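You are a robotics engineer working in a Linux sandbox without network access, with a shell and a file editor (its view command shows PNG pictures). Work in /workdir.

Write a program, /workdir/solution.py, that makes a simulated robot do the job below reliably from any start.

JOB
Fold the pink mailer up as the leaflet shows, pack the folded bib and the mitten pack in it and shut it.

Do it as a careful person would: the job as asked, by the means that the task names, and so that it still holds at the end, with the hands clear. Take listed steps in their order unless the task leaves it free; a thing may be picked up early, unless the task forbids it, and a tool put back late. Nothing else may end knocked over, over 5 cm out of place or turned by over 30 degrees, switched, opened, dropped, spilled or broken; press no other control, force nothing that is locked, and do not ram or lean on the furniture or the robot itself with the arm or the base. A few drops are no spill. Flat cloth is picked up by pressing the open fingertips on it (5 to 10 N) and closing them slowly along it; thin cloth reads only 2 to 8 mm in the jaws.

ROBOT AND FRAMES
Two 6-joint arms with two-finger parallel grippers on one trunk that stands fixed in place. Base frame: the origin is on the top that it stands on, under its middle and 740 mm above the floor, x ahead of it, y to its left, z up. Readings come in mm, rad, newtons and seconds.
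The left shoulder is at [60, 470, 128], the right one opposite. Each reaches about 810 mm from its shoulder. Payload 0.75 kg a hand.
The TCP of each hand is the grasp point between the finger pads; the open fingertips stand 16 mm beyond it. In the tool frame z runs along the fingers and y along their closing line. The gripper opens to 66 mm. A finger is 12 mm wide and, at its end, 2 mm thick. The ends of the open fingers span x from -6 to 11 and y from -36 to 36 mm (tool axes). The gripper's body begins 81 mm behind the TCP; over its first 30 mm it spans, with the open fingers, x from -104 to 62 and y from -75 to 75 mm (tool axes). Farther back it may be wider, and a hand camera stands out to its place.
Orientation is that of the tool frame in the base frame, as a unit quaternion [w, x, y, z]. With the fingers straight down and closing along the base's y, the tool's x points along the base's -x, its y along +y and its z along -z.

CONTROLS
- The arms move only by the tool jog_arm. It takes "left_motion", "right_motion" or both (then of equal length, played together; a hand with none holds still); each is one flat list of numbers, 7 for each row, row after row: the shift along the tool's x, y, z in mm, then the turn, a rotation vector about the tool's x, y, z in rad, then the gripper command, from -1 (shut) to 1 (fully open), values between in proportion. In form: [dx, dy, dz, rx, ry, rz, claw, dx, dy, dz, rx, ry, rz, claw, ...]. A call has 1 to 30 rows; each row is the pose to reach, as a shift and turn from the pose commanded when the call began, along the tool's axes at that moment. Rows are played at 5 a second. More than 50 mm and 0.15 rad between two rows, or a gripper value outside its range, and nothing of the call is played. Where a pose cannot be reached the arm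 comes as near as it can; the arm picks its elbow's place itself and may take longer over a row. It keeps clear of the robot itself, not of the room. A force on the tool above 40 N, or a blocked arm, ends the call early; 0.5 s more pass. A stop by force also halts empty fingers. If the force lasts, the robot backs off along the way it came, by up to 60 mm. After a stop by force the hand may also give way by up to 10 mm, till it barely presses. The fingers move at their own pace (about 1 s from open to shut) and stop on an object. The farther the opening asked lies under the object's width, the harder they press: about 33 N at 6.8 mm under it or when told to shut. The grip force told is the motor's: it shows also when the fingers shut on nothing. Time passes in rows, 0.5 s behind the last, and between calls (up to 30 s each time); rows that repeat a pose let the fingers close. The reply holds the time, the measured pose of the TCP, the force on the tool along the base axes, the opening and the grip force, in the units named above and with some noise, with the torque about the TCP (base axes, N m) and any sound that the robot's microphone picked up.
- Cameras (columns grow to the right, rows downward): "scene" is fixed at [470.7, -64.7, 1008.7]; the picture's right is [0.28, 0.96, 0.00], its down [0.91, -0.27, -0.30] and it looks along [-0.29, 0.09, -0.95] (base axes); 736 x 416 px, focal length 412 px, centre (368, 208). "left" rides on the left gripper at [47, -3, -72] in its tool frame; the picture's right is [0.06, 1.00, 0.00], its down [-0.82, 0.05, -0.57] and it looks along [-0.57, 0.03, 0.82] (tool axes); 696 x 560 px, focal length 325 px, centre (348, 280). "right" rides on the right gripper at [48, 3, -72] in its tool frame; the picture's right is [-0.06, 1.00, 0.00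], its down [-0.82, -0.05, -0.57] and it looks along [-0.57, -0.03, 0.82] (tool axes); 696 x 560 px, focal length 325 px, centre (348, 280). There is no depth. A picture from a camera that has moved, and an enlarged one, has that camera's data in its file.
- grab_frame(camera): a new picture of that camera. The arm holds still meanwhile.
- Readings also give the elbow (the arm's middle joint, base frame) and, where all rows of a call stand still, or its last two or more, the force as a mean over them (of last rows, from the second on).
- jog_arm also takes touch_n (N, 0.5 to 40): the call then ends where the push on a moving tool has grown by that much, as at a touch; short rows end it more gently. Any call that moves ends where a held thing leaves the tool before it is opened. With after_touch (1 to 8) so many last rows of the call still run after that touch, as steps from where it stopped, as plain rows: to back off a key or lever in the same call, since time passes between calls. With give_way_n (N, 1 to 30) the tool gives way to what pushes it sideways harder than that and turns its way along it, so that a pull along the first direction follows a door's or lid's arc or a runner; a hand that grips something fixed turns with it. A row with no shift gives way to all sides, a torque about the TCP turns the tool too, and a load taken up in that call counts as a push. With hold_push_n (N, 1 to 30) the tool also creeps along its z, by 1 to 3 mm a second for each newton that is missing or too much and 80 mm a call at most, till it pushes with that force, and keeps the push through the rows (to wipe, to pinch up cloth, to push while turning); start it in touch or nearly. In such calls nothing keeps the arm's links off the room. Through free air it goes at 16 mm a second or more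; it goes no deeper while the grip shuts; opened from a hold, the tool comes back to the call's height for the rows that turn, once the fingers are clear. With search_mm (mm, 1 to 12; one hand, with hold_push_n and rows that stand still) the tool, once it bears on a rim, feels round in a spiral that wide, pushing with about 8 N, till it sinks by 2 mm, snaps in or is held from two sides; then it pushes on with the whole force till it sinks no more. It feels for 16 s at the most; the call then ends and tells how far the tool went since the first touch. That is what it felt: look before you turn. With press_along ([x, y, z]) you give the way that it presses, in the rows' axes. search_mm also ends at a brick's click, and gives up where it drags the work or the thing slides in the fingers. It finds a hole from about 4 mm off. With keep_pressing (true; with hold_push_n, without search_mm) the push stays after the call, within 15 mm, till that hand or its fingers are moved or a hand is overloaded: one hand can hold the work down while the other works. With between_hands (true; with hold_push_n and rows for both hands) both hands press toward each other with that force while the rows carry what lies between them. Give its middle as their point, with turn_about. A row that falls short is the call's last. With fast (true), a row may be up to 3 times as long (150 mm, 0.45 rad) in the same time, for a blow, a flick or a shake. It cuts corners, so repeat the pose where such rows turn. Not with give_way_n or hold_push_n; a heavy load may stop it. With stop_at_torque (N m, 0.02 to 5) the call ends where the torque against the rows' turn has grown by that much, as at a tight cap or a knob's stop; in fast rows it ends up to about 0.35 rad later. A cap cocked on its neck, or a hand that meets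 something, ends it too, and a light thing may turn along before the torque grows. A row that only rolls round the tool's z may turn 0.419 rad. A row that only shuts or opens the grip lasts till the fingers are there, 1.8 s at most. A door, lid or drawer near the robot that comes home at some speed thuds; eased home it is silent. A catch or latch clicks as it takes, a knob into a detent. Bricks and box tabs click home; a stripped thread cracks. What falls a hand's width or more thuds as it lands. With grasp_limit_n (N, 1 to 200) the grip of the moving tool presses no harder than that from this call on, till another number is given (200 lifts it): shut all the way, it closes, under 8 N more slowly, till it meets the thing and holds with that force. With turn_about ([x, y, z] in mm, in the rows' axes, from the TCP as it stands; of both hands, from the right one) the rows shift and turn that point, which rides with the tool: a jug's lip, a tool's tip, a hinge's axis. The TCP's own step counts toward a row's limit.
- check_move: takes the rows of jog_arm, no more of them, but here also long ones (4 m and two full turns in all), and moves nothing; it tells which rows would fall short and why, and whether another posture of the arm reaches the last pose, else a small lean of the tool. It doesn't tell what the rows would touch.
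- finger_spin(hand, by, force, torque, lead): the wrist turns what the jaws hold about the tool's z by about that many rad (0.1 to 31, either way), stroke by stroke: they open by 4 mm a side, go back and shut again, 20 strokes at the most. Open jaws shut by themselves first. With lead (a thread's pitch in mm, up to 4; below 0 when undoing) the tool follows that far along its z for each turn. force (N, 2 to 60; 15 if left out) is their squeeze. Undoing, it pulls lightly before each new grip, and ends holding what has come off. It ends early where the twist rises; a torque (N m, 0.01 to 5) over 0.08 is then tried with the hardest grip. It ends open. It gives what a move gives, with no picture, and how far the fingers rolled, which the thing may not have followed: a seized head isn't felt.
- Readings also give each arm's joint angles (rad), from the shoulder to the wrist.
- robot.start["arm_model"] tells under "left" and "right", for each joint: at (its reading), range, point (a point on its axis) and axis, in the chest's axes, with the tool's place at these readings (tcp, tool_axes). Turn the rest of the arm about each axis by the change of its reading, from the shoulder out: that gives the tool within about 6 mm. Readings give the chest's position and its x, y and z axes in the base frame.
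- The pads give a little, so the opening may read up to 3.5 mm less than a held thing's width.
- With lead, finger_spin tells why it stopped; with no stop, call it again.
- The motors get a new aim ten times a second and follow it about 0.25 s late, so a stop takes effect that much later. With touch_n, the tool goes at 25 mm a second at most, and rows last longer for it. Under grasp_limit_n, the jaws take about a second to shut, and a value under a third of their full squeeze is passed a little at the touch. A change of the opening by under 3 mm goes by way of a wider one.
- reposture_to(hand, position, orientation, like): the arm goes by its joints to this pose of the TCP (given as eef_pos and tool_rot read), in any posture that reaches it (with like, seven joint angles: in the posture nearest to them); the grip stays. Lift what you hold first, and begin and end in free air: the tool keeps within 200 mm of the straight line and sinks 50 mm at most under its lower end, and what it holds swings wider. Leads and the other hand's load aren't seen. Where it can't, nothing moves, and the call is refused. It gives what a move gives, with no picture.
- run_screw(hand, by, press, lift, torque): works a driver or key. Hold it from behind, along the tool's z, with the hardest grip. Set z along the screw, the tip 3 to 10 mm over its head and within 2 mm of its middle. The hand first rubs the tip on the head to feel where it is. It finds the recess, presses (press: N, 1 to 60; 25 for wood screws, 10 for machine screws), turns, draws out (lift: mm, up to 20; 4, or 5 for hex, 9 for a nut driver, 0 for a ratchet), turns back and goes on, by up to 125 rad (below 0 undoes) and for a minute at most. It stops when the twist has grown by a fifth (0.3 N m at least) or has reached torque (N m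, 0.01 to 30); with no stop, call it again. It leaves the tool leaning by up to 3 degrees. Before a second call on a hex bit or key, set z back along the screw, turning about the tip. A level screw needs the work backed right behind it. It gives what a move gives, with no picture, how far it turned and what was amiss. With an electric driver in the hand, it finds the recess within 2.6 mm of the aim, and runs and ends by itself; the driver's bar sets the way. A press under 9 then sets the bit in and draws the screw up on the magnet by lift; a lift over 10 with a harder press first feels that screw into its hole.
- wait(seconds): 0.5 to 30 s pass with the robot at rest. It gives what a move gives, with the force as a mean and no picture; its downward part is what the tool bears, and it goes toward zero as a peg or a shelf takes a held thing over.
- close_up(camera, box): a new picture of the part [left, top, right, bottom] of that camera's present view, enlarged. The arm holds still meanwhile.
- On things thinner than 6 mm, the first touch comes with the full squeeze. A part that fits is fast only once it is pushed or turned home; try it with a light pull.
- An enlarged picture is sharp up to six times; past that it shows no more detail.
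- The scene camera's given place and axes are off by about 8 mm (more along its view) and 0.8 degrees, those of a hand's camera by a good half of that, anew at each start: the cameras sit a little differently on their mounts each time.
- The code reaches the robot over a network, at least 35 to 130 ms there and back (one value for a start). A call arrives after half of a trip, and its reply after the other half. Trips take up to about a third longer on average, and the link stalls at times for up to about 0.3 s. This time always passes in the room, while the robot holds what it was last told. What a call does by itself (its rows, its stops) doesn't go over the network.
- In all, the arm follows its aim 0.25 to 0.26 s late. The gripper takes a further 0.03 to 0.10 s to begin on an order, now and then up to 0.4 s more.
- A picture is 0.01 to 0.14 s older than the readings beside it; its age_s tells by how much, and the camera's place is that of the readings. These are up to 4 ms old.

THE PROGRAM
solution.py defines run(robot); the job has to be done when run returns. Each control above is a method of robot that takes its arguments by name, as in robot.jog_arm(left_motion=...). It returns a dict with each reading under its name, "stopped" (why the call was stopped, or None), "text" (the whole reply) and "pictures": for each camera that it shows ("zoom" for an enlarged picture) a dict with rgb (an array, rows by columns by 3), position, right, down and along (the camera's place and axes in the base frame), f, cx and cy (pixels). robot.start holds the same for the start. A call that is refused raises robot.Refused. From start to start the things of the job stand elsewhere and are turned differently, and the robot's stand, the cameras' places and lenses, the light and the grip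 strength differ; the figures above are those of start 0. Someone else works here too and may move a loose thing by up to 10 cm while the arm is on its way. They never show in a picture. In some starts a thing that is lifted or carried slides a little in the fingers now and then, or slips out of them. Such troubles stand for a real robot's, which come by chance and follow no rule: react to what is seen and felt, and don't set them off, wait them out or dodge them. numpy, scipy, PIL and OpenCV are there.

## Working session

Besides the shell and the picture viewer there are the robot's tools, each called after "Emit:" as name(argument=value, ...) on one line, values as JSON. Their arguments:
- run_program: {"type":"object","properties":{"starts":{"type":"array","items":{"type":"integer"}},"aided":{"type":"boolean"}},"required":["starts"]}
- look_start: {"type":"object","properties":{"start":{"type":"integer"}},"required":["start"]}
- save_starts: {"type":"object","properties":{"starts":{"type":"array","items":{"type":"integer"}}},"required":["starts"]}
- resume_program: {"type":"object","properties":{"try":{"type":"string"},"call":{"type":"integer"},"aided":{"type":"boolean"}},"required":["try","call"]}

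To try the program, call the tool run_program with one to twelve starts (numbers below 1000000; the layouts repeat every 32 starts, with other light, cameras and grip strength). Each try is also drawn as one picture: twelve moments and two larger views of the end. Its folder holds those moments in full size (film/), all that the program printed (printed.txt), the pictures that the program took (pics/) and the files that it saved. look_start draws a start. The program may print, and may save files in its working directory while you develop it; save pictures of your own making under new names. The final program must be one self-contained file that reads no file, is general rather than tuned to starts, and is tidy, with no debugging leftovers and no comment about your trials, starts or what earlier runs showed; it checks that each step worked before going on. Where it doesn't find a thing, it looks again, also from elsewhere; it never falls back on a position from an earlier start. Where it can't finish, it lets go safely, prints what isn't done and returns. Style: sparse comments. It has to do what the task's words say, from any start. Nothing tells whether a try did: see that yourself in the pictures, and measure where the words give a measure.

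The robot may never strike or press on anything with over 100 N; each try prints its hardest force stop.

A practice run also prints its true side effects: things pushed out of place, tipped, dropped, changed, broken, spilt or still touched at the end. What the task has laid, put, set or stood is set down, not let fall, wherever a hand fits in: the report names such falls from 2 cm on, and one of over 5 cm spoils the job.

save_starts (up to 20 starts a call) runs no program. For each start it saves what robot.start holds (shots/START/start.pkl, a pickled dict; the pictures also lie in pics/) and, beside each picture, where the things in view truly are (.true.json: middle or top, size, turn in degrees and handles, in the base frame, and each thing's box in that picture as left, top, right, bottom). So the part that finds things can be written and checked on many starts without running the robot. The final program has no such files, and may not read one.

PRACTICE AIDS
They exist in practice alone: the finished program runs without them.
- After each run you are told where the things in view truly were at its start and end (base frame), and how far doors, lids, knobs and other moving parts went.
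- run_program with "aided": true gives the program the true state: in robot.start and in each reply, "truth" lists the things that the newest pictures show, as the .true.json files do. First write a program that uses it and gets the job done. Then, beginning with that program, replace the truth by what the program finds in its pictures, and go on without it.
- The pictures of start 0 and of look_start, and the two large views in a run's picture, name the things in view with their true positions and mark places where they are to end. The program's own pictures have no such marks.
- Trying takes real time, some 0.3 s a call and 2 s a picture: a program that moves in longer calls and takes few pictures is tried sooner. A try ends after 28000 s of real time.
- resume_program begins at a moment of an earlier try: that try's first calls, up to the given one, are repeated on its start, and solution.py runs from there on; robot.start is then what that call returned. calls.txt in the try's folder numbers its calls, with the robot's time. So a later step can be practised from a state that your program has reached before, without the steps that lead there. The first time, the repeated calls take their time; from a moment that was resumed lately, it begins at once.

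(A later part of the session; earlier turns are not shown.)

```bash
cd /workdir; cat src/f_fold.py
```

```text
# ---------------------------------------------------------------- folding

STANDING = 15  # from this angle on, the fingers get round the ear of a wall without help


def pry(c, x, edge, length, lift):
    """Lift a flat flap by pushing on its edge toward its crease and carrying that edge upward."""
    arm, holder = c.rig[c.hand], c.rig[c.other]

    def at(y, z):
        return fingertip(leaning(-90, 20, 90), (x, y, z), -Z)

    def braced(step, force):
        return {c.hand: [step], c.other: [Step(held.T, held.push + force * c.axis(Y))]}

    held = Step(holder.target, holder.push)
    c.go(at(edge + 12, 25), 66)
    c.move(40, at(edge + 8, 7), c.step(at(edge + 6, 1.5), -3 * Z), c.step(at(edge + 2, 1.5), vec(0, -3, -4)))
    c.both(15, braced(c.step(at(edge, 1.5), vec(0, -12, -4)), 3))
    c.both(15, braced(c.step(at(edge - 1, 1), -13 * Y), 5))
    start = c.local(arm.tip)[:3, 3] - at(0, 0)[:3, 3]
    note(c.rig, "pry", c.hand, start)

    def arc(a):
        out = vec(0, cosd(a), sind(a))
        return c.step(at(*(start + length * (out - Y))[1:]), -13 * out)

    c.move(15, arc(0), arc(6), hold=0)
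    c.move(35, *[arc(a) for a in np.linspace(6, lift, 6)])
    note(c.rig, "pried", c.hand)
    c.job.robot.wait(seconds=1.5)
    end = c.local(arm.target)
    c.both(50, braced(c.step(end), 0))
    c.move(70, pose(p=(0, 10, 5)) @ end, pose(p=(0, edge + 12 - start[1] + length * (1 - cosd(lift)), 5)) @ end)


def ear_grip(angle, bend=None, skew=23, spot=(87, 104)):
    """Fingers on an ear from its free end; it bends as its wall turns, which keeps the hand off the table."""
    bend = np.interp(angle, (0, 45, 90, 120, 155), (41, 35, 5, -12, -32)) if bend is None else bend
    return ear(angle, bend) @ pose(frame((-sind(skew), -cosd(skew), 0), -X), (*spot, HINGE))


def turning(c, base, angle):
    return c.step(ear_grip(angle), -np.interp(angle, (0, 90, 150), (2, 3, 8)) * Z, base=base)


def under_ear(y, z):
    return fingertip(ear_grip(0, skew=0)[:3, :3], (80, y, z), -Z, 36)


def ear_way(c, stand):
    return [c.world(under_ear(156, 26)), c.world(ear_grip(0)), *[turning(c, stand, a).T for a in (0, 75, 155)]]


def pinch_ear(c, stand, lifted=None):
    """Pass a finger under a raised ear and shut; the other hand may lift the blank for that."""
    first, *then = ear_way(c, stand)
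    travel(c.job, c.hand, first, 36, then)
    if lifted:
        c.move(60, lifted[0], hand=c.other)
    c.move(50, under_ear(150, 6), under_ear(145, 4.5))
    c.move(35, under_ear(120, 4.5))
    if apart(c.rig[c.hand].tip, c.rig[c.hand].target)[0] > 8:
        raise Failed("the finger did not get under the ear")
    c.move(35, ear_grip(0))
    if lifted:
        c.move(50, *lifted[1:], hand=c.other)
    c.pinch(c.hand); note(c.rig, "pinched", c.hand)


def pinch_standing_ear(c, stand):
    grip = ear_grip(c.job.angles[ENDS[c.end]])
    c.go(grip @ back(55), 44, [grip, turning(c, stand, 75), turning(c, stand, 155)])
    c.move(60, grip)
    c.pinch(c.hand); note(c.rig, "pinched standing", c.hand)


def roll_wall(c, stand):
    """With an ear in the fingers: draw the mailer to a place, overfold the wall and set it upright."""
    job, start, top = c.job, c.job.base, 152 if c.end > 0 else 155
    angle = job.angles[ENDS[c.end]] * (job.angles[ENDS[c.end]] >= STANDING)
    c.move(60, *[turning(c, blend(start, stand, t), angle) for t in (0.25, 0.5, 0.75, 1)])
    job.base, job.angles[ENDS[c.end]], job.angles[f"{c.hand} {ENDS[c.end]} ear"] = stand, 86, -12
    c.move(60, *[turning(c, stand, a) for a in np.linspace(angle + 10, top, 15)], hold=20)
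    if c.end < 0:  # this crease has to bear the lid, and sets better when held
        job.robot.wait(seconds=30)
    note(c.rig, "rolled", c.hand)
    c.move(60, *[turning(c, stand, a) for a in np.linspace(top, 90, 7)])
    c.move(40, ear_grip(90))
    c.rig.grip(c.hand, 30)
    c.move(80, ear_grip(90) @ back(60))


def fold_ear(c):
    """One finger sweeps an ear round its crease, then both squeeze it against its wall."""
    panel, R = wall(c.job.angles[ENDS[c.end]]), frame((-sind(27), -cosd(27), 0), -X)

    def at(y, depth):
        return fingertip(wall(90)[:3, :3] @ R, (apply(panel, (79, y, depth))[0], y, 26), -X)

    def straddle(opening):
        return wall(max(87, c.job.angles[ENDS[c.end]])) @ pose(R, (84, 64, opening / 2 + 0.5))

    # Pushed low and far out, or else the wall gives way and jams the ear on the table.
    sweep = [c.step(at(86.5 + 41 * cosd(a), 41 * sind(a) - 1), -vec(cosd(a), sind(a), 0) * a / 40) for a in range(15, 121, 15)]
    c.go(at(123, -24) @ back(32), 66, [at(123, -24), straddle(11)])
    c.move(70, at(123, -24), at(125, -4))
    c.move(35, *sweep)
    c.move(50, straddle(11))
    c.rig.grip(c.hand, 11)
    c.job.robot.wait(seconds=4)
    note(c.rig, "squeezed", c.hand)
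    c.rig.grip(c.hand, 42)
    c.move(50, straddle(44), straddle(44) @ back(35))
    c.move(90, straddle(44) @ back(85))
    c.job.angles[f"{c.hand} {ENDS[c.end]} ear"] = 90


def raise_side(c):
    """The holding hand tips the mailer up so that a finger gets under the side wall and can crease it."""
    def at(y, z, lean):
        return fingertip(leaning(-90, lean, 90), (20, y, z), -Z)

    def arc(a):
        return c.step(at(89.5 + 108 * cosd(a), HINGE + 108 * sind(a), np.interp(a, (25, 90), (58, 25))), vec(0, -sind(a), cosd(a)))

    seat = c.seat
    lifted = crease_y(-220, 2) @ crease_x(-54, 10) @ crease_x(54, -4) @ seat
    c.go(at(245, 25, 58), 66, [at(200, 6, 58), arc(45), arc(90)])
    c.both(60, {c.hand: [c.step(at(238, 6, 58))], c.other: [c.step(lifted)]})
    note(c.rig, "lifted", c.other)
    c.move(60, at(199, 6, 58))
    c.both(50, {c.hand: [arc(12), arc(20)], c.other: [c.step(seat), c.step(seat, CLAMP_PUSH)]})
    note(c.rig, "under", c.hand)
    c.move(70, *map(arc, range(30, 91, 10)), hold=12)
    note(c.rig, "raised", c.hand)
    c.move(100, *[Step(arc(a).T) for a in (75, 60, 45, 34)], at(250, 50, 45))
    c.job.angles[c.hand + " outer"] = 45
    note(c.rig, "off", c.hand)


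def roll_side(c, lean):
    """One finger rolls the inner wall over the ears while the other backs the outer wall."""
    def at(y, z, lean, opening=66, push=(0, 0), finger=-Y):
        return c.step(fingertip(leaning(-90, lean, 90), (17, y, z), finger, opening), vec(0, *push), opening)

    creases, seat = PARTS[c.hand + " side"][0], c.seat
    over = [at(88 - (46 + a / 15) * sind(a), 65 + (46 + a / 15) * cosd(a), 31, push=(-2 * cosd(a), -2 * sind(a)))
            for a in range(15, 91, 15)]
    if sum(c.job.angles[name] for name in creases[1:]) < 60:
        start, *rise = [at(90 + r * cosd(a), HINGE + r * sind(a), 32, push=(-a / 90 * (r < 120), 0))
                        for r, a in ((130, 28), (108, 34), (108, 48), (108, 62), (108, 76), (108, 90))]
    else:  # the wall has been rolled before and has sprung open
        start, *rise = [at(*way, finger=Y) for way in ((175, 46, 64), (127, 23, 64), (117, 32, 62), (104, 38, 48), (91, 37, 35))]
        over = over[-1:]
    hook = [at(35, 52, 24, 64, (0, -2)), at(39, 38, 17, 56, (0, -2)), at(47, 27, 9, 45, (0, -1))]
    # The tabs ride up on the floor before they reach their slots, so the inner finger rises.
    home = [at(56, 22, 3, 35), at(64, 20, 0, 26), at(71, 22, 5, 19), at(76, 23, 6, 13), at(80, 23, 3, 9)]
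    c.go(c.local(start.T), 66, rise + over + hook + home)
    # With the front wall leaning out, its ear props the side wall's top and keeps the tabs high.
    c.both(80, {c.hand: rise, c.other: [c.step(crease_x(54, -lean) @ seat, CLAMP_PUSH)]})
    c.move(45, *over, hold=5); note(c.rig, "over", c.hand)
    c.move(35, *hook, *home, hold=3); note(c.rig, "home", c.hand)
    if c.rig[c.hand].opening > 15 and c.rig.grip(c.hand, 9) > 15:
        c.job.angles.update(zip(creases, (48, 54, 40)))
        c.move(50, at(60, 30, 5, 40), at(42, 60, 28), at(42, 90, 35), at(100, 100, 60))
        raise Failed("the inner wall jammed")
    c.job.angles.update(zip(creases, (90, 86, 94)))
    c.move(40, c.step(seat, CLAMP_PUSH), hand=c.other)
    c.rig.grip(c.hand, 0, grasp_limit_n=10); note(c.rig, "pinched", c.hand)
    c.move(60, at(84, 23, 0, 0, (0, -10)), at(84, 14, 0, 0, (0, -22)), hold=5); note(c.rig, "pressed", c.hand)
    c.move(100, at(84, max(c.local(c.rig[c.hand].tip)[2, 3], 4), 0, 0, (0, -6))); note(c.rig, "eased", c.hand)
    c.rig.grip(c.hand, 30, grasp_limit_n=200); note(c.rig, "opened", c.hand)
    c.move(90, at(70, 72, 0, 30), pose(p=(15, 10, 25)) @ c.local(at(70, 72, 0, 30).T)); note(c.rig, "left it", c.hand)


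def seat_side(c):
    """Press on the rolled wall's top till its tabs click into the floor."""
    top = pose(rot(Y, 11) @ leaning(-90, 7, 180), (14, 83, 67))
    c.go(pose(p=30 * Z) @ top, 4, [top])
    c.move(50, top)
    c.move(60, c.step(top, -22 * Z), hold=6); note(c.rig, "seated", c.hand)
    c.move(90, top, pose(p=40 * Z) @ top)


def lid_of(c):
    return wall(c.job.angles["back"]) @ crease_x(116.7, c.job.angles["lid"])


def crease_flap(c, top=104):
    """Pinch the tuck flap by its side and turn it about its crease."""
    def at(angle):
        return lid_of(c) @ crease_x(222.5, angle) @ pose(frame((-sind(15), -cosd(15), 0), -X), (254, 50, HINGE))

    start, rest = c.job.angles["flap"], 0.6 * (top - 10)
    c.go(at(start) @ back(50), 50, [at(start), at(top / 2), at(top)])
    c.move(90, at(start))
    c.pinch(c.hand); note(c.rig, "pinched", c.hand)
    c.move(70, *map(at, np.linspace(start, top, 8)), hold=15); note(c.rig, "turned", c.hand)
    c.move(70, *map(at, np.linspace(top, rest, 4)))
    c.rig.grip(c.hand, 30)
    c.move(100, at(rest) @ back(95))
    c.job.angles["flap"] = rest


def fold_wing(c):
    """One finger sweeps a wing round its crease, then both squeeze it against the lid."""
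    lid, R = lid_of(c), frame((-sind(15), -cosd(15), 0), -X)

    def at(y, depth, push=NO_PUSH):
        return c.step(lid @ fingertip(R, (168, y, depth), Z), lid[:3, :3] @ push)

    def straddle(opening):
        return lid @ pose(R, (168, 50, opening / 2 + 0.5))

    # The lid gives way at first, and comes back as the push turns.
    sweep = [at(121, 12, 1.5 * Z), at(119, 32, 2.5 * Z), at(110, 44, vec(0, -1.5, 2)), at(96, 48, vec(0, -2, 1)),
             at(80, 46, vec(0, -2.5, 0)), at(64, 41, vec(0, -2.5, -1)), at(52, 35, vec(0, -2, -1.5))]
    c.go(c.local(at(121, -22).T) @ back(35), 66, [at(121, -22), straddle(11)])
    c.move(70, at(121, -22), at(121, -4))
    for s in sweep: c.move(35, s, hold=0); note(c.rig, 'sweep', c.hand)
    c.move(50, straddle(11))
    c.rig.grip(c.hand, 11)
    c.job.robot.wait(seconds=4)
    note(c.rig, "squeezed", c.hand)
    c.rig.grip(c.hand, 42)
    c.move(50, straddle(44), straddle(44) @ back(35))
    c.move(90, straddle(44) @ back(85))
    c.job.angles[c.hand + " wing"] = 92


def shut_lid(c):
    """The front finger steers the flap behind the front wall while the rear one drives the lid home."""
    def lid_at(angle):
        return mirror(-1, 1) @ wall(89) @ crease_x(116.7, angle)

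    def touch(panel, x, finger, lean, opening, push, off=0):
        point = apply(panel, (x, -30, -off)) + 2.4 * rot(Y, lean)[:, 2]
        return c.step(fingertip(rot(Y, lean) @ leaning(-90, 28, 180), point, finger, opening), push, opening)

    def on_flap(lid, flap, lean, opening, on_flap=0, on_lid=0, off=0):
        panel = lid_at(lid) @ crease_x(222.5, flap)
        return touch(panel, 260, X, lean, opening, on_flap * panel[:3, 2] + on_lid * lid_at(lid)[:3, 2], off)

    def on_lid(lid, lean, force=0, opening=62, off=0):
        return touch(lid_at(lid), 182, -X, lean, opening, force * lid_at(lid)[:3, 2], off)

    lid, flap = c.job.angles["lid"] + c.job.angles["back"] - 89, c.job.angles["flap"]
    steer = [on_flap(max(a, lid + 6), max(b, flap + 8), *rest) for a, b, *rest in (
        (8, 60, 5, 64, 1.5), (18, 78, 2, 55, 2), (30, 94, -4, 48, 2.5, 1), (38, 106, -4, 48, 3, 2), (46, 114, 4, 46, 3, 3),
        (54, 118, 11, 46, 3, 3), (61, 118, 18, 46, 3, 3), (67, 115, 26, 46, 2.5, 3))]
    # The jaws open on the way, or else the front finger stays hooked under the flap.
    press = [on_lid(*way) for way in ((71, 14, 5, 46), (77, 4, 6, 55), (85, -5, 6), (93, -8, 8)) if way[0] > min(lid, 90)]
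    if lid > 60 and flap > 85:
        start, opening, way = on_lid(lid, 0, off=30), 62, [on_lid(lid, 0)] + press
    else:
        start, opening, way = on_flap(lid, flap, 5, 64, off=22), 64, [on_flap(lid, flap, 5, 64)] + steer + press
    rim = pose(leaning(90, 45, 90), (0, -85, 65.5))
    c.go(pose(p=(0, -15, 25)) @ rim, 0, [rim], hand=c.other)
    c.move(40, rim, c.step(rim, -16 * Z), hand=c.other); note(c.rig, "rim", c.other)
    c.go(c.local(start.T), opening, way)
    c.job.angles.update(back=90, lid=35, flap=72)  # where they spring back to, should this fail
    for step in way:
        c.move(40, step); note(c.rig, "steered", c.hand)
        lag = (step.T - c.rig[c.hand].tip)[:3, 3]
        if np.linalg.norm(lag) > 18 and lag @ step.push > 0:
            raise Failed("the lid is caught")
    c.move(40, way[-1], hold=20); note(c.rig, "pressed", c.hand)
    c.move(60, on_lid(93, -8), on_lid(92, -8, off=40))
    c.move(60, rim, pose(p=(0, -15, 25)) @ rim, hand=c.other)
    c.job.angles.update(back=90, lid=90, flap=90)
```

```bash
cd /workdir; cat src/c_vision.py src/d_calib.py
```

```text
# ---------------------------------------------------------------- pictures

CARD = 3.0
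# Half of the blank's outline; x runs from the lid to the front wall, y across.
OUTLINE = [
    [(106.3, 0), (107.5, 5.4), (112, 9.4), (117.2, 11), (117.2, 85), (115, 86.5), (113.5, 110), (99.2, 135),
     (61.6, 135), (57.7, 131)],
    [(55.5, 138), (55.5, 152)], [(51.2, 153), (48.3, 219.7), (39.2, 219.7)], [(17.4, 219.7), (0, 219.7)],
    [(0, 219.7), (-17.4, 219.7)], [(-39.2, 219.7), (-48.3, 219.7), (-51.2, 153)], [(-55.5, 152), (-55.5, 138)],
    [(-57.7, 131), (-61.6, 135), (-99.3, 135), (-113.6, 110.5), (-115.2, 86.5)],
    [(-121.6, 86), (-125, 95), (-131, 104), (-140.4, 113.8), (-151, 122.6), (-164.8, 131.5), (-197, 131.7),
     (-216.3, 78.5)],
    [(-223.3, 73), (-257, 72.8), (-266, 71), (-274, 66), (-278, 59.5), (-279.7, 52), (-279.7, 0)]]
SLOTS = [[(x + 11.3 * s, 82.2 - 2.3 * s), (x - 11.3 * s, 82.2 - 2.3 * s)] for x in (-28.4, 28.4) for s in (1, -1)]
FINGER_CORNERS = vec((7.7, -33.6, 17.5), (-2.6, -33.6, 17.3), (7.7, 33.6, 17.5), (-2.6, 33.6, 17.3))


def edge_samples(lines, step=4.0):
    """Points along both halves of the given lines, with their outward normals."""
    points, normals = [], []
    for line in lines:
        for a, b in zip(vec(*line), vec(*line[1:])):
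            length = np.linalg.norm(b - a)
            count = int(length / step) if length > 5 else 0
            for side in (1, -1):
                for k in range(count):
                    x, y = a + (b - a) * (k + 0.5) / count
                    points.append((x, y * side, CARD))
                    normals.append(((b - a)[1] / length, -(b - a)[0] / length * side, 0))
    return vec(*points), vec(*normals)


BLANK_EDGES = edge_samples(OUTLINE + SLOTS)


def camera_pose(picture):
    return pose(orthonormal(np.c_[picture["right"], picture["down"], picture["along"]]), picture["position"])


def pixels(picture, P):
    """Pixels of points given in the camera's axes."""
    return P[..., :2] / np.maximum(P[..., 2:], 1) * picture["f"] + (picture["cx"], picture["cy"])


def on_plane(picture, camera, uv, height):
    uv = np.asarray(uv, float)
    rays = np.c_[(uv - (picture["cx"], picture["cy"])) / picture["f"], np.ones(len(uv))] @ camera[:3, :3].T
    return camera[:3, 3] + rays * ((height - camera[2, 3]) / np.minimum(rays[:, 2], -0.05))[:, None]


def sample(image, uv):
    return cv2.remap(image, (uv[..., 0] - 0.5).astype("f4"), (uv[..., 1] - 0.5).astype("f4"), cv2.INTER_LINEAR,
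                     borderMode=cv2.BORDER_REPLICATE)


def magenta(rgb):
    r, g, b = np.moveaxis(rgb.astype("f4"), 2, 0)
    return r + b - 2 * g


def pink_mask(rgb):
    smooth = cv2.GaussianBlur(rgb, (0, 0), 1.0)
    share = magenta(smooth) / (smooth.sum(2) + 40.0)
    return share > max(0.06, 0.5 * np.percentile(share, 99.5))


def find_blank(picture, camera):
    """Rough pose of the flat blank, by trying all turns of its shape on the pink area."""
    scale, half = 4.0, 200
    grid = (np.dstack(np.meshgrid(*[np.arange(-half, half)] * 2, indexing="ij")) * scale)
    ground = np.dstack([grid, np.full(grid.shape[:2], CARD)])
    uv = pixels(picture, apply(inv(camera), ground))
    pink = sample(pink_mask(picture["rgb"]).astype("f4"), uv)
    bright = sample(picture["rgb"].max(2).astype("f4"), uv)
    seen = (uv > 0).all(2) & (uv < picture["rgb"].shape[1::-1]).all(2) & (bright > 0.4 * np.median(bright[pink > 0.5]))
    score = ((2 * pink - 1) * seen).astype("f4")
    half_outline = vec(*[p for line in OUTLINE for p in line])
    shape = np.r_[half_outline, half_outline[::-1] * (1, -1)]
    best = (-np.inf,)
    for yaw in range(-180, 180, 3):
        template = np.zeros((151, 151), "f4")
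        corners = shape @ rot(Z, yaw)[:2, :2].T / scale + 75
        cv2.fillPoly(template, [np.round(corners[:, ::-1]).astype("i4")], 1.0)
        _, value, _, (j, i) = cv2.minMaxLoc(cv2.matchTemplate(score, template, cv2.TM_CCORR))
        best = max(best, (value / template.sum(), (i + 75 - half) * scale, (j + 75 - half) * scale, yaw))
    return flat(*best[1:]), best[0]


def fit_blank(picture, guess, reaches=(40, 30, 22, 15, 10, 7, 5, 4, 3, 3), edges=BLANK_EDGES):
    """Pose of the flat blank in the camera's axes, the middle of what was seen, and the share of edges found."""
    colour, bright = magenta(picture["rgb"]), picture["rgb"].max(2).astype("f4")
    level, dark, T = np.percentile(colour, 97), 0.33 * np.percentile(bright, 90), guess
    for reach in reaches:
        P, N = apply(T, edges[0]), edges[1] @ T[:3, :3].T
        uv = pixels(picture, P)
        inside = (P[:, 2] > 30) & (uv > 4).all(1) & (uv < vec(*colour.shape[::-1]) - 4).all(1)
        if inside.sum() < 30:
            return guess, guess[:3, 3], 0.0
        P, N, uv = P[inside], N[inside], uv[inside]
        n = (pixels(picture, P + 0.1 * np.cross(T[:3, 2], N)) - uv)[:, ::-1] * (1, -1)
        n *= (np.sign(((pixels(picture, P + 0.1 * N) - uv) * n).sum(1)) / np.linalg.norm(n, axis=1))[:, None]
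        steps = np.arange(-reach - 1, reach + 1.01, 0.5)
        profile = sample(cv2.GaussianBlur(colour, (0, 0), max(0.8, reach / 12)), uv[:, None] + steps[:, None] * n[:, None])
        fall, steps = profile[:, :-2] - profile[:, 2:], steps[1:-1]
        k = np.clip((fall * np.exp(-0.5 * (steps / reach) ** 2)).argmax(1), 1, len(steps) - 2)
        a, b, c = (fall[np.arange(len(k)), k + d] for d in (-1, 0, 1))
        shift = steps[k] + 0.25 * np.clip((a - c) / np.minimum(a - 2 * b + c, -1e-6), -2, 2)
        beyond = sample(bright, (uv + (shift + 9)[:, None] * n)[:, None])[:, 0]
        good = (b > 0.1 * level / max(1, reach / 10)) & (beyond > dark)
        if good.sum() < 30:
            return guess, guess[:3, 3], 0.0
        P, n, shift = P[good], n[good], shift[good]
        pull = np.c_[n, -(n * P[:, :2]).sum(1) / P[:, 2]] * picture["f"] / P[:, 2:]
        middle, x = P.mean(0), np.zeros(6)
        J = np.c_[pull, np.cross(P - middle, pull)]
        for _ in range(6):
            rest = shift - J @ x
            spread = max(0.35, 1.5 * np.median(abs(rest)))
            w = 1 / (1 + (rest / spread / 1.5) ** 2) ** 2 / spread ** 2
            x = np.linalg.solve(J.T @ (J * w[:, None]) + np.diag([0.01] * 3 + [300] * 3), J.T @ (w * shift))
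        T = pose(expm(x[3:]), middle + x[:3]) @ pose(p=-middle) @ T
    return T, middle, (abs(shift - J @ x) < 1).sum() / inside.sum()


def find_finger_corners(pictures):
    """The two inner corners of each open fingertip, in pixels."""
    stack = np.sort([cv2.GaussianBlur(p["rgb"][..., 0].astype("f4"), (0, 0), 0.7) for p in pictures], axis=0)
    light = stack[-max(1, len(pictures) // 3):].mean(0)
    width = light.shape[1]
    dark = light < 0.5 * (np.median(light[150:280, 300:400]) + np.percentile(light[280:420], 10))
    labels = cv2.connectedComponents(cv2.morphologyEx(dark.astype("u1"), cv2.MORPH_OPEN, np.ones((3, 3))))[1]

    def edge(a, b, outward):
        shares, steps = np.linspace(0, 1, 14), np.arange(-7, 7.01, 0.25)
        for _ in range(2):
            n = unit(b - a)[::-1] * (1, -1)
            n *= np.sign(n @ outward)
            rise = np.diff(sample(light, (a + shares[:, None] * (b - a))[:, None] + steps[:, None] * n), axis=1)
            rise = np.maximum(rise - 0.5 * rise.max(1, keepdims=True), 1e-9)
            slope, level = np.polyfit(shares, rise @ (steps[1:] - 0.125) / rise.sum(1), 1)
            a, b = a + level * n, b + (level + slope) * n
        return np.cross([*a, 1], [*b, 1])

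    corners = []
    for side, columns in ((-1, slice(120, width // 2)), (1, slice(width // 2, width - 120))):
        part = np.zeros_like(labels)
        part[130:340, columns] = labels[130:340, columns]
        points = np.argwhere(part == np.bincount(part[part > 0]).argmax())[:, ::-1] + 0.5
        a = points[(points @ (0.6 * side, 0.8)).argmin()]
        near = points[np.linalg.norm(points - a, axis=1) < 60]
        b = near[(near @ (0.99 * side, 0.13)).argmin()]
        end = edge(a + 0.2 * (b - a), a + 0.8 * (b - a), (-side, 0))
        for flank in (edge(a + (12 * side, 2), a + (45 * side, 11), (0, -1)),
                      edge(b + (3 * side, 7), b + (18 * side, 42), (-side, 0))):
            crossing = np.cross(end, flank)
            corners.append(crossing[:2] / crossing[2])
    return vec(*corners)


# ---------------------------------------------------------------- calibration

DOWN = frame(-Z, -X)
CAMERA = vec(47, 0, -72) - TIP
ERROR_SPREAD = vec(4, 4, 5, 0.8, 0.8, 2, 1.5, 1.5, 4, 2, 3, 6, 6, 6, 0.5, 0.5, 0.5)


def leaning(azimuth, lean, roll=0):
    """Fingers leaning from the vertical toward an azimuth; at roll 0 the camera rides on the upper side."""
    return rot(Z, azimuth) @ rot(Y, -lean) @ frame(-Z, X) @ rot(Z, roll)


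def parked(arm):
    return arm.solve(pose(DOWN, (290, 400 * arm.side, 230)), arm.zero)[0]


def viewpoints(arm, blank, count):
    """Reachable views of the blank whose joint angles differ as much as they can."""
    rng, found = np.random.default_rng(0), []
    for _ in range(600):
        R = leaning(arm.side * rng.uniform(-165, -15), rng.uniform(0, 55), rng.uniform(-180, 180))
        sight = R @ unit((-0.45, 0, 0.9))
        spot = apply(blank, (rng.uniform(-20, 30), arm.side * rng.uniform(-10, 70), 0))
        tip = spot - sight * rng.uniform(190, 290) - R @ CAMERA
        if sight[2] > -0.65 or tip[2] < 70 or min(np.hypot(*(tip - k * R[:, 2])[:2]) for k in (0, 110, 220)) < 170:
            continue
        q, miss = arm.solve(pose(R, tip), parked(arm))
        if miss < 1 and abs(q[3]) < 1.2 and 0.45 < q[2] and 0.45 < q[4] < 2.1 and abs(q[5]) < 2.8:
            found.append(q)
        if len(found) == 50:
            break
    if len(found) < count:
        raise Failed("the mailer lies out of the hands' sight")
    found, weight = vec(*found), vec(3, 2, 1.5, 2, 2, 0.6)
    chosen = [found[np.linalg.norm((found - found.mean(0)) * weight, axis=1).argmin()]]
    while len(chosen) < count:
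        gaps = np.linalg.norm((found[:, None] - chosen) * weight, axis=2).min(1)
        chosen.append(found[gaps.argmax()])
    return sorted(chosen, key=lambda q: q[5])


def solve_errors(rig, views, corners, blank):
    """Errors of both arms and the blank's pose, from views of the blank and of the fingertips."""
    def residuals(x):
        out = [x[:34] / np.tile(ERROR_SPREAD, 2) * 0.35]
        sheet = blank @ flat(*x[34:])
        for i, hand in enumerate(HANDS):
            arm = rig[hand]
            arm.set_errors(x[17 * i:17 * i + 17])
            for view in views[hand]:
                camera = arm.correction(view["q"]) @ camera_pose(view["picture"]) @ arm.mount
                error = inv(view["blank"] @ inv(sheet) @ camera)
                out += [apply(error, view["middle"]) - view["middle"], np.degrees(logm(error[:3, :3])) * 4]
            if hand in corners:
                seat, picture, seen = corners[hand]
                out.append(1.5 * (pixels(picture, apply(inv(seat @ arm.mount), FINGER_CORNERS)) - seen).ravel())
        return np.concatenate(out)

    fit = least_squares(residuals, np.r_[rig["left"].errors, rig["right"].errors, 0, 0, 0], max_nfev=8)
    return blank @ flat(*fit.x[34:]), np.sqrt(np.mean(residuals(fit.x)[34:] ** 2))


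def calibrate(rig, blank, count=8):
    views, corners = {hand: [] for hand in HANDS}, {}
    for hand in HANDS:
        arm, offset = rig[hand], np.eye(4)
        for q in viewpoints(arm, blank, count):
            rig.swing({hand: q})
            picture = rig.picture(hand)
            camera = arm.correction(arm.q) @ camera_pose(picture) @ arm.mount
            rough, _ = find_blank(picture, camera)
            fits = [fit_blank(picture, inv(camera) @ guess) for guess in (offset @ blank, rough)]
            seen, middle, share = max(fits, key=lambda fit: fit[2])
            if share > 0.5:
                views[hand].append(dict(q=arm.q, picture=picture, blank=seen, middle=middle,
                                        seat=inv(arm.reading) @ camera_pose(picture)))
                offset = camera @ seen @ inv(blank)
        rig.swing({hand: parked(arm)})
        if len(views[hand]) < 4:
            raise Failed(f"the {hand} hand's camera has not found the blank")
        seats = np.mean([view["seat"] for view in views[hand]], axis=0)
        corners[hand] = (pose(orthonormal(seats[:3, :3]), seats[:3, 3]), picture,
                         find_finger_corners([view["picture"] for view in views[hand]]))
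    blank, rest = solve_errors(rig, views, corners, blank)
    note(rig, "calibrated", None, [len(v) for v in views.values()] + [rest * 10])
    return blank
```

```bash
cd /workdir; cat src/e_card.py src/e_look.py
```

```text
# ---------------------------------------------------------------- the mailer

HINGE, SKIN = 1.3, 1.2  # height of the creases' axes and half the card's thickness


def both_sides(half):
    return half + [(x, -y) for x, y in half[::-1]]


PACKS = {"bib": vec(100, 52, 18), "mitten pack": vec(85, 50, 18)}
ENDS = {1: "front", -1: "back"}
BASE = both_sides([(-54, 88.3), (54, 88.3)])
WALL = both_sides([(54, 85), (117, 85)])
EAR = [(57.7, 85), (57.7, 131), (61.6, 135), (99.2, 135), (113.5, 110), (115, 85)]
OUTER = [(-55.5, 88.3), (-55.5, 151.2), (55.5, 151.2), (55.5, 88.3)]
TOP = [(-51, 151.2), (-51, 158.1), (51, 158.1), (51, 151.2)]
INNER = [(-51, 158.1), (-48.3, 219.7), (48.3, 219.7), (51, 158.1)]
LID = both_sides([(116.7, 77), (222.5, 77)])
WING = [(120, 77.2), (125, 95), (140.4, 113.8), (164.8, 131.5), (197, 131.7), (216.5, 77.2)]
FLAP = both_sides([(222.5, 73), (262, 72), (276, 63), (279.7, 52)])


def crease_x(x, angle):
    c, s = cosd(angle), sind(angle)
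    return vec((c, 0, -s, x - c * x + s * HINGE), (0, 1, 0, 0), (s, 0, c, HINGE - s * x - c * HINGE), (0, 0, 0, 1))


def crease_y(y, angle):
    c, s = cosd(angle), sind(angle)
    return vec((1, 0, 0, 0), (0, c, -s, y - c * y + s * HINGE), (0, s, c, HINGE - s * y - c * HINGE), (0, 0, 0, 1))


def wall(angle):
    return crease_x(54, angle)


def ear(wall_angle, angle):
    return wall(wall_angle) @ crease_y(84.9, angle)


def mirror(end, side):
    return np.diag([end, side, 1, 1.0])


def panels(angles):
    """Pose and outline of every panel in the mailer's axes, each named as its crease is."""
    lid = mirror(-1, 1) @ wall(angles["back"]) @ crease_x(116.7, angles["lid"])
    found = {"base": (np.eye(4), BASE), "lid": (lid, LID), "flap": (lid @ crease_x(222.5, angles["flap"]), FLAP)}
    for end, name in ENDS.items():
        found[name] = mirror(end, 1) @ wall(angles[name]), WALL
    for hand, side in SIDE.items():
        for end, name in ENDS.items():
            found[f"{hand} {name} ear"] = mirror(end, side) @ ear(angles[name], angles[f"{hand} {name} ear"]), EAR
        found[f"{hand} wing"] = lid @ mirror(1, side) @ crease_y(77.2, angles[f"{hand} wing"]), WING
        T = mirror(1, side)
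        for name, outline in (("outer", OUTER), ("top", TOP), ("inner", INNER)):
            T = T @ crease_y(outline[0][1], angles[f"{hand} {name}"])
            found[f"{hand} {name}"] = T, outline
    return found


def inside(outline, points):
    corners = np.array(outline, "f4")
    return np.array([cv2.pointPolygonTest(corners, (float(x), float(y)), False) >= 0 for x, y in points[:, :2]])


def fingertip(R, point, finger=NO_PUSH, opening=66):
    """Pose with the inner edge of one fingertip at a point: that of the finger lying toward a direction."""
    return pose(R, vec(*point) - R[:, 1] * np.sign(R[:, 1] @ finger) * (opening + 1.2) / 2)


def hull(near, far, step=12):
    """Points on a tapering block between two rectangles (x0, x1, y0, y1, z)."""
    sizes = np.maximum(abs(np.diff(near))[:3], abs(np.diff(far))[:3])[::2]
    u, v, w = np.meshgrid(*[np.linspace(0, 1, int(size / step) + 2) for size in (*sizes, near[4] - far[4])])
    u, v, w = (t[(u % 1 == 0) | (v % 1 == 0) | (w % 1 == 0)] for t in (u, v, w))
    x0, x1, y0, y1, z = np.outer(near, 1 - w) + np.outer(far, w)
    return np.c_[x0 + u * (x1 - x0), y0 + v * (y1 - y0), z]


JAW = np.r_[hull((-5.5, 5.5, 0, 2, 0), (-34.5, 25.5, 5, 30, -70)), hull((-34, 26, 5, 30, -77), (-33, 28, 0, 36, -98))]
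BODY = np.concatenate([hull((*box, front), (*box, back)) for *box, front, back in (
    (-31, 26, -75, 75, -98, -128), (27, 60, -22, 22, -82, -128), (-107, -30, -30, 30, -117, -159),
    (-41, 36, -38, 38, -128, -232))])


def hand_points(T, opening):
    jaw = JAW + (0, opening / 2, 0)
    return apply(T, np.r_[jaw, jaw * (1, -1, 1), BODY])


def park(job, *hands):
    for hand in sorted(hands, key=lambda hand: job.rig[hand].aim[4] < 0):
        arm = job.rig[hand]
        if abs(arm.aim - parked(arm)).max() > 0.02:
            travel(job, hand, arm.tip_at(parked(arm)), 66)


def card_points(job):
    clouds = []
    for T, outline in panels(job.angles).values():
        (x0, y0), (x1, y1) = np.min(outline, 0), np.max(outline, 0)
        points = hull((x0, x1, y0, y1, HINGE), (x0, x1, y0, y1, HINGE), 7)
        clouds.append(apply(job.base @ T, points[inside(outline, points)]))
    return np.concatenate(clouds)


def things_points(job):
    clouds = [card_points(job)]
    for name, T in job.packs.items():
        x, y, z = PACKS[name] / 2
        clouds.append(apply(T, hull((-x, x, -y, y, 2 * z), (-x, x, -y, y, 2 * z))))
    return np.concatenate(clouds)


def fixture_gap(P):
    """Distance of points from the robot's post and the feet of its arms."""
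    gaps = [np.maximum(np.hypot(P[:, 0] - x, abs(P[:, 1]) - y) - radius, P[:, 2] - top) for x, y, radius, top in (
        (0, 0, 22, 2000), (0, 0, 50, 105), (60, 470, 104, 18), (60, 470, 62, 190))]
    return np.min(gaps)


def travel(job, hand, T, opening, then=(), wide=False):
    """Take a hand to a pose through free air, round the things, the robot's post and the other hand."""
    arm, other = job.rig[hand], job.rig[HANDS[hand == "left"]]
    if opening < arm.opening - 8:
        job.rig.grip(hand, opening)
    obstacles = cKDTree(np.r_[things_points(job), hand_points(other.tip, other.opening)])

    def clearance(q, sink=0):
        P = np.concatenate([hand_points(arm.tip_at(q), w) for w in {round(arm.opening), opening}]) - sink * Z
        return min(obstacles.query(P, distance_upper_bound=25)[0].min(), fixture_gap(P), P[:, 2].min() - 2, 22)

    def along(a, b):
        count = int(abs(b - a) @ (0.5, 0.5, 0.5, 0.2, 0.25, 0.1) * 60) + 2
        sinks = (0, min(50, 12 * abs(b - a).max() ** 2)) if a[4] * b[4] < 0.05 else (0,)  # the hand may sink while its wrist turns over
        return [min(clearance(a + (b - a) * t, sink) for sink in sinks) for t in np.linspace(0, 1, count)]

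    def aside(q, out, up):
        q, miss = arm.solve(pose(p=(0, out * arm.side, up)) @ arm.tip_at(q), q)
        return [q] if miss < 1 else []

    def detours():
        if not wide:
            yield []
        for shift in ((0, 50), (60, 50), (0, 120), (90, 110), (0, 220), (160, 170))[5 * wide:]:
            first, last = aside(start, *shift), aside(goal, *shift)
            yield from (first, last, first + last)[2 * wide:]

    start, goal = arm.aim, arm.posture(T, then)
    enough, least = np.clip(min(clearance(start), clearance(goal)) - 2, 7, 14), np.inf
    for detour in detours():
        way = [start, *detour, goal]
        gaps = np.concatenate(list(map(along, way, way[1:])))
        crowding = (np.maximum(enough - gaps, 0) ** 3).sum()
        if crowding < 0.8 * least:
            least, best = crowding, way; TIGHT = np.r_[gaps.min(), enough, len(way)]
        if least == 0:
            break
    if TIGHT[0] < 6: note(job.rig, "TIGHT", hand, TIGHT)
    try:
        for q in best[1:]:
            job.rig.swing({hand: q}, {hand: grip_for(opening)})
    except (job.robot.Refused, Blocked):
        if wide:
            raise Failed(f"the {hand} arm finds no way")
        travel(job, hand, T, opening, then, wide=True)


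CLAMP, MID_CLAMP = pose(leaning(90, 25), (54, -30, 32)), pose(leaning(90, 20), (54, 12, 34))
CLAMP_PUSH = -7 * Z


class Corner:
    """The mailer's axes mirrored so that the chosen end lies at +x and the chosen hand's side at +y."""

    def __init__(self, job, hand, end=1):
        self.job, self.rig, self.hand, self.end = job, job.rig, hand, end
        self.other = HANDS[hand == "left"]
        self.mirror, self.flip = mirror(end, SIDE[hand]), mirror(1, end * SIDE[hand])

    def world(self, T):
        return self.job.base @ self.mirror @ T @ self.flip

    def local(self, T):
        return self.mirror @ inv(self.job.base) @ T @ self.flip

    def step(self, T, push=NO_PUSH, opening=None, base=None):
        axes = (self.job.base if base is None else base) @ self.mirror
        return Step(axes @ T @ self.flip, axes[:3, :3] @ push, None if opening is None else grip_for(opening))

    def axis(self, direction):
        return (self.job.base @ self.mirror)[:3, :3] @ direction

    def both(self, speed, paths, hold=1):
        if not self.rig.move(speed, hold, **paths):
            raise Failed("a hand met something")

    def move(self, speed, *steps, hand=None, hold=1):
        self.both(speed, {hand or self.hand: [s if isinstance(s, Step) else self.step(s) for s in steps]}, hold)

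    def go(self, T, opening, then=(), hand=None):
        then = [step.T if isinstance(step, Step) else self.world(step) for step in then]
        travel(self.job, hand or self.hand, self.world(T), opening, then)

    @property
    def seat(self):
        return self.local(self.rig[self.other].target)

    def pinch(self, hand):
        if not 1 < self.rig.grip(hand, 0) < 4.5:
            raise Failed(f"the {hand} hand missed the card")

    def hold(self, R, x, y, force):
        """The other hand presses the card onto the table."""
        T = pose(R, (x, y, 3.5))
        self.go(T @ back(25), 0, [T], hand=self.other)
        self.move(110, T @ back(14), hand=self.other)
        self.move(40, T, self.step(T, -force * Z), hand=self.other)

    def let_go(self):
        self.move(110, self.seat, self.seat @ back(25), hand=self.other)

    def above(self, seat):
        """Clear of the front wall, and of the tuck flap once that hangs over the tray."""
        T = seat @ back(50)
        return pose(rot(Y, 14 * (self.job.angles["flap"] > 20)) @ T[:3, :3], T[:3, 3])

    def clamp(self, stand, seat=CLAMP):
        """The other hand grips the front wall, draws the mailer to a place and presses it onto the table."""
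        self.go(self.above(seat), 44, [seat], hand=self.other)
        self.move(80, seat, hand=self.other)
        self.pinch(self.other); note(self.rig, "clamped", self.other)
        self.job.base, self.job.angles["front"] = stand, 90
        self.move(60, seat, self.step(seat, CLAMP_PUSH), hand=self.other)

    def unclamp(self):
        self.move(60, self.seat, hand=self.other)
        self.rig.grip(self.other, 40)
        self.move(110, self.above(self.seat), hand=self.other)
        self.job.angles["front"] = 89 if self.job.angles["left outer"] > 78 else 85


# ---------------------------------------------------------------- seeing the mailer

CREASES = [name for name in panels(defaultdict(float)) if name != "base"]
LAYERS = {name: vec(*[[(x, y, HINGE + z, 1) for x, y in outline] for z in (-SKIN, 0, SKIN)])
          for name, (_, outline) in panels(defaultdict(float)).items()}
MIDDLES = {name: layers[1].mean(0) for name, layers in LAYERS.items()}
STATE = ["x", "y", "yaw"] + CREASES
STEPS = vec(4, 4, 2, *[4 if name in ("back", "lid") else 8 for name in CREASES])
LEAST = vec(*[-2 if name.split()[-1] in ("front", "back", "outer", "top", "inner") else -np.inf for name in STATE])
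# The creases of each part, and the angles to try them from.
PARTS = {"front": (["front"], [0, 20, 40, 60, 84]), "back": (["back"], [0, 20, 40, 60, 86]),
         "flap": (["flap"], [0, 30, 58]),
         "lid": (["lid", "flap"], [(0, 58), (20, 62), (35, 68), (50, 68), (62, 68), (62, 110), (75, 103), (80, 50), (90, 90)]),
         **{f"{hand} {part}": ([f"{hand} {part}"], [-10, 15, 40, 65, 92])
            for hand in HANDS for part in ("front ear", "back ear", "wing")},
         **{f"{hand} side": ([f"{hand} {part}" for part in ("outer", "top", "inner")],
                             [(0, 0, 0), (0, 0, 25), (20, 0, 0), (45, 0, 0), (48, 45, 10), (48, 54, 40), (48, 46, 64), (90, 86, 94)])
            for hand in HANDS}}


def climb(score, x, steps, rounds):
    """Raise a score by trying ever smaller steps."""
    x, best = np.array(x, float), score(x)
    for scale in 0.5 ** np.arange(rounds):
        for _ in range(8):
            before = best
            for step in steps * scale:
                for trial in (x + step, x - step):
                    value = score(trial)
                    if value > best:
                        x, best = trial, value
                        break
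            if best < before + 0.05:
                break
    return x, best


class Evidence:
    """What a picture tells, pixel by pixel, for the card's faces and for its dashed cut edges."""

    def __init__(self, picture, camera, middle, grain):
        per_mm = picture["f"] / apply(inv(camera), middle)[2]
        scale = 1 / (per_mm * grain)
        lens = vec((picture["f"], 0, picture["cx"] - 0.5 / scale), (0, picture["f"], picture["cy"] - 0.5 / scale), (0, 0, 1 / scale))
        self.eye, self.projection, self.area = camera[:3, 3], lens @ inv(camera)[:3], grain ** 2 / 100

        rgb = cv2.GaussianBlur(picture["rgb"].astype("f4"), (0, 0), 0.8)
        pink = np.clip((magenta(rgb) / (rgb.sum(2) + 40) - 0.035) / 0.04, 0, 1)
        light = np.percentile(rgb[..., 0][pink > 0.5], 90) if pink.max() > 0.5 else 200
        ground = ((rgb[..., 0] - rgb[..., 2]) / (rgb.sum(2) + 40) > 0.11) | (rgb[..., 1] > 0.55 * light)
        grey, window = picture["rgb"][..., 1].astype("f4"), np.ones((max(3, int(4 * per_mm) | 1),) * 2)
        spots = [cv2.blur(cv2.morphologyEx(grey, kind, window), window.shape) for kind in (cv2.MORPH_TOPHAT, cv2.MORPH_BLACKHAT)]
        dashed = np.clip((np.minimum(*spots) / light - 0.025) / 0.06, 0, 1) * cv2.dilate(pink, window, iterations=2)
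        face = (pink - (1 - pink) * ground) * (1 - dashed)
        self.face, dashed = (cv2.resize(v.astype("f4"), None, fx=scale, fy=scale, interpolation=cv2.INTER_AREA) for v in (face, dashed))
        self.edge = 3 * cv2.GaussianBlur(dashed, (0, 0), 1.0)

    def outlines(self, x):
        """Each panel's distance, and the pixels of its far face, its middle and its near face."""
        base = flat(*x[:3])
        for name, (T, _) in panels(dict(zip(CREASES, x[3:]))).items():
            T = base @ T
            uv, way = LAYERS[name] @ (self.projection @ T).T, self.eye - T[:3] @ MIDDLES[name]
            yield way @ way, (uv[..., :2] / uv[..., 2:])[::1 if way @ T[:3, 2] > 0 else -1]

    def draw(self, x):
        """The mailer's faces as 1 and its cut edges as 2."""
        canvas = np.zeros(self.face.shape, "u1")
        for _, layers in sorted(self.outlines(x), key=lambda part: -part[0]):
            for value, polygon in zip((2, 2, 1), (layers * 8 + 0.5).astype("i4")):
                cv2.fillPoly(canvas, [polygon], value, shift=3)
        return canvas

    def score(self, x, edges=1):
        """The area in square centimetres that bears out such a mailer, less that which speaks against it."""
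        canvas = self.draw(x)
        return self.area * (cv2.copyTo(self.face, canvas).sum() + edges * cv2.copyTo(self.edge, canvas & 2).sum())

    def agreement(self, x):
        """Pink under the mailer, against that with the pink beside it and the ground at its rim."""
        covered, window = np.minimum(self.draw(x), 1), np.ones((25, 25))
        pink, rim = self.face > 0.5, covered > cv2.erode(covered, window)
        return (pink * covered).sum() / ((pink * cv2.dilate(covered, window)).sum() + (rim & (self.face < -0.5)).sum() + 1)

    def steps(self, x, free):
        """Changes of each free number alone, and with the creases making up for it in the picture."""
        def corners(x):
            return np.concatenate([layers[1] for _, layers in self.outlines(x)]).ravel()

        plain, coupled = np.diag(STEPS)[free], []
        J = vec(*[corners(x + step) - corners(x) for step in plain]).T
        for i in range(len(free)):
            rest = [k for k in range(3, len(free)) if k != i]
            made_up = np.linalg.solve(J[:, rest].T @ J[:, rest] + 6 * np.eye(len(rest)), J[:, rest].T @ J[:, i])
            if np.linalg.norm(made_up) > 0.2:
                coupled.append(plain[i] - made_up @ plain[rest])
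        return vec(*plain, *coupled)


def fit_mailer(picture, camera, expected, doubts, held):
    """Pose and crease angles as listed in STATE, and the share of the seen area that bears them out."""
    coarse, fine = (Evidence(picture, camera, (*expected[:2], 30), grain) for grain in (2.0, 1.0))
    loose = {name for part in doubts for name in PARTS[part][0]}
    angles = dict(zip(STATE, expected))
    loose.update(end for end in ENDS.values() if angles[end] > 20 and angles["left outer" if end == "front" else "lid"] < 20)
    free = [i for i, name in enumerate(STATE) if i < 3 or name in loose]

    def judged(evidence, edges=1):
        def score(x):
            off = ((x - expected) / STEPS) ** 2
            return evidence.score(x, edges) - 0.6 * np.log1p(off / 1.7).sum() - 0.5 * held * off[:3].sum() - 99 * (x < LEAST).any()
        return score

    shifts = np.zeros((5, len(STATE)))
    shifts[:, :3] = vec((20, 0, 0), (0, 20, 0), (0, 0, 8), (14, 0, 6), (14, 0, -6)) @ rot(Z, expected[2]).T
    x, _ = climb(judged(coarse, 0), expected, shifts, 5)
    x, best = climb(judged(coarse), x, coarse.steps(x, free), 2)
    for part in doubts:
        own = [STATE.index(name) for name in PARTS[part][0]]
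        for guess in PARTS[part][1]:
            trial = x.copy()
            trial[own] = guess
            if abs(trial - x).max() > 12 and judged(coarse)(trial) > best - 25:
                x, best = max((x, best), climb(judged(coarse), trial, np.diag(STEPS)[own + [0, 1, 2]], 2), key=lambda fit: fit[1])
    x, _ = climb(judged(fine), x, fine.steps(x, free), 4)
    return x, fine.agreement(x)


def look(job, *doubts, hand=None):
    """Bring up to date the mailer's pose and the angles of the given parts; tells how far it has moved."""
    before, held = job.base, any(arm.push.any() for arm in job.rig.arms.values())
    expected = np.r_[before[:2, 3], yaw_of(before), [job.angles[name] for name in CREASES]]
    for margin in (30, 60, 60, 160):
        x, agreement = fit_mailer(*(job.view(hand) if hand else job.close_view(margin)), expected, doubts, held or bool(hand))
        settled = (abs(x - expected)[:3] < (8, 8, 4)).all() and (held or agreement > 0.9)
        expected[:3], job.base = x[:3], before if hand else flat(*x[:3])
        if settled:
            break
    job.angles.update(zip(CREASES, x[3:])); looked(job, before, expected, doubts, agreement)
    return apart(before, job.base)[0]
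```

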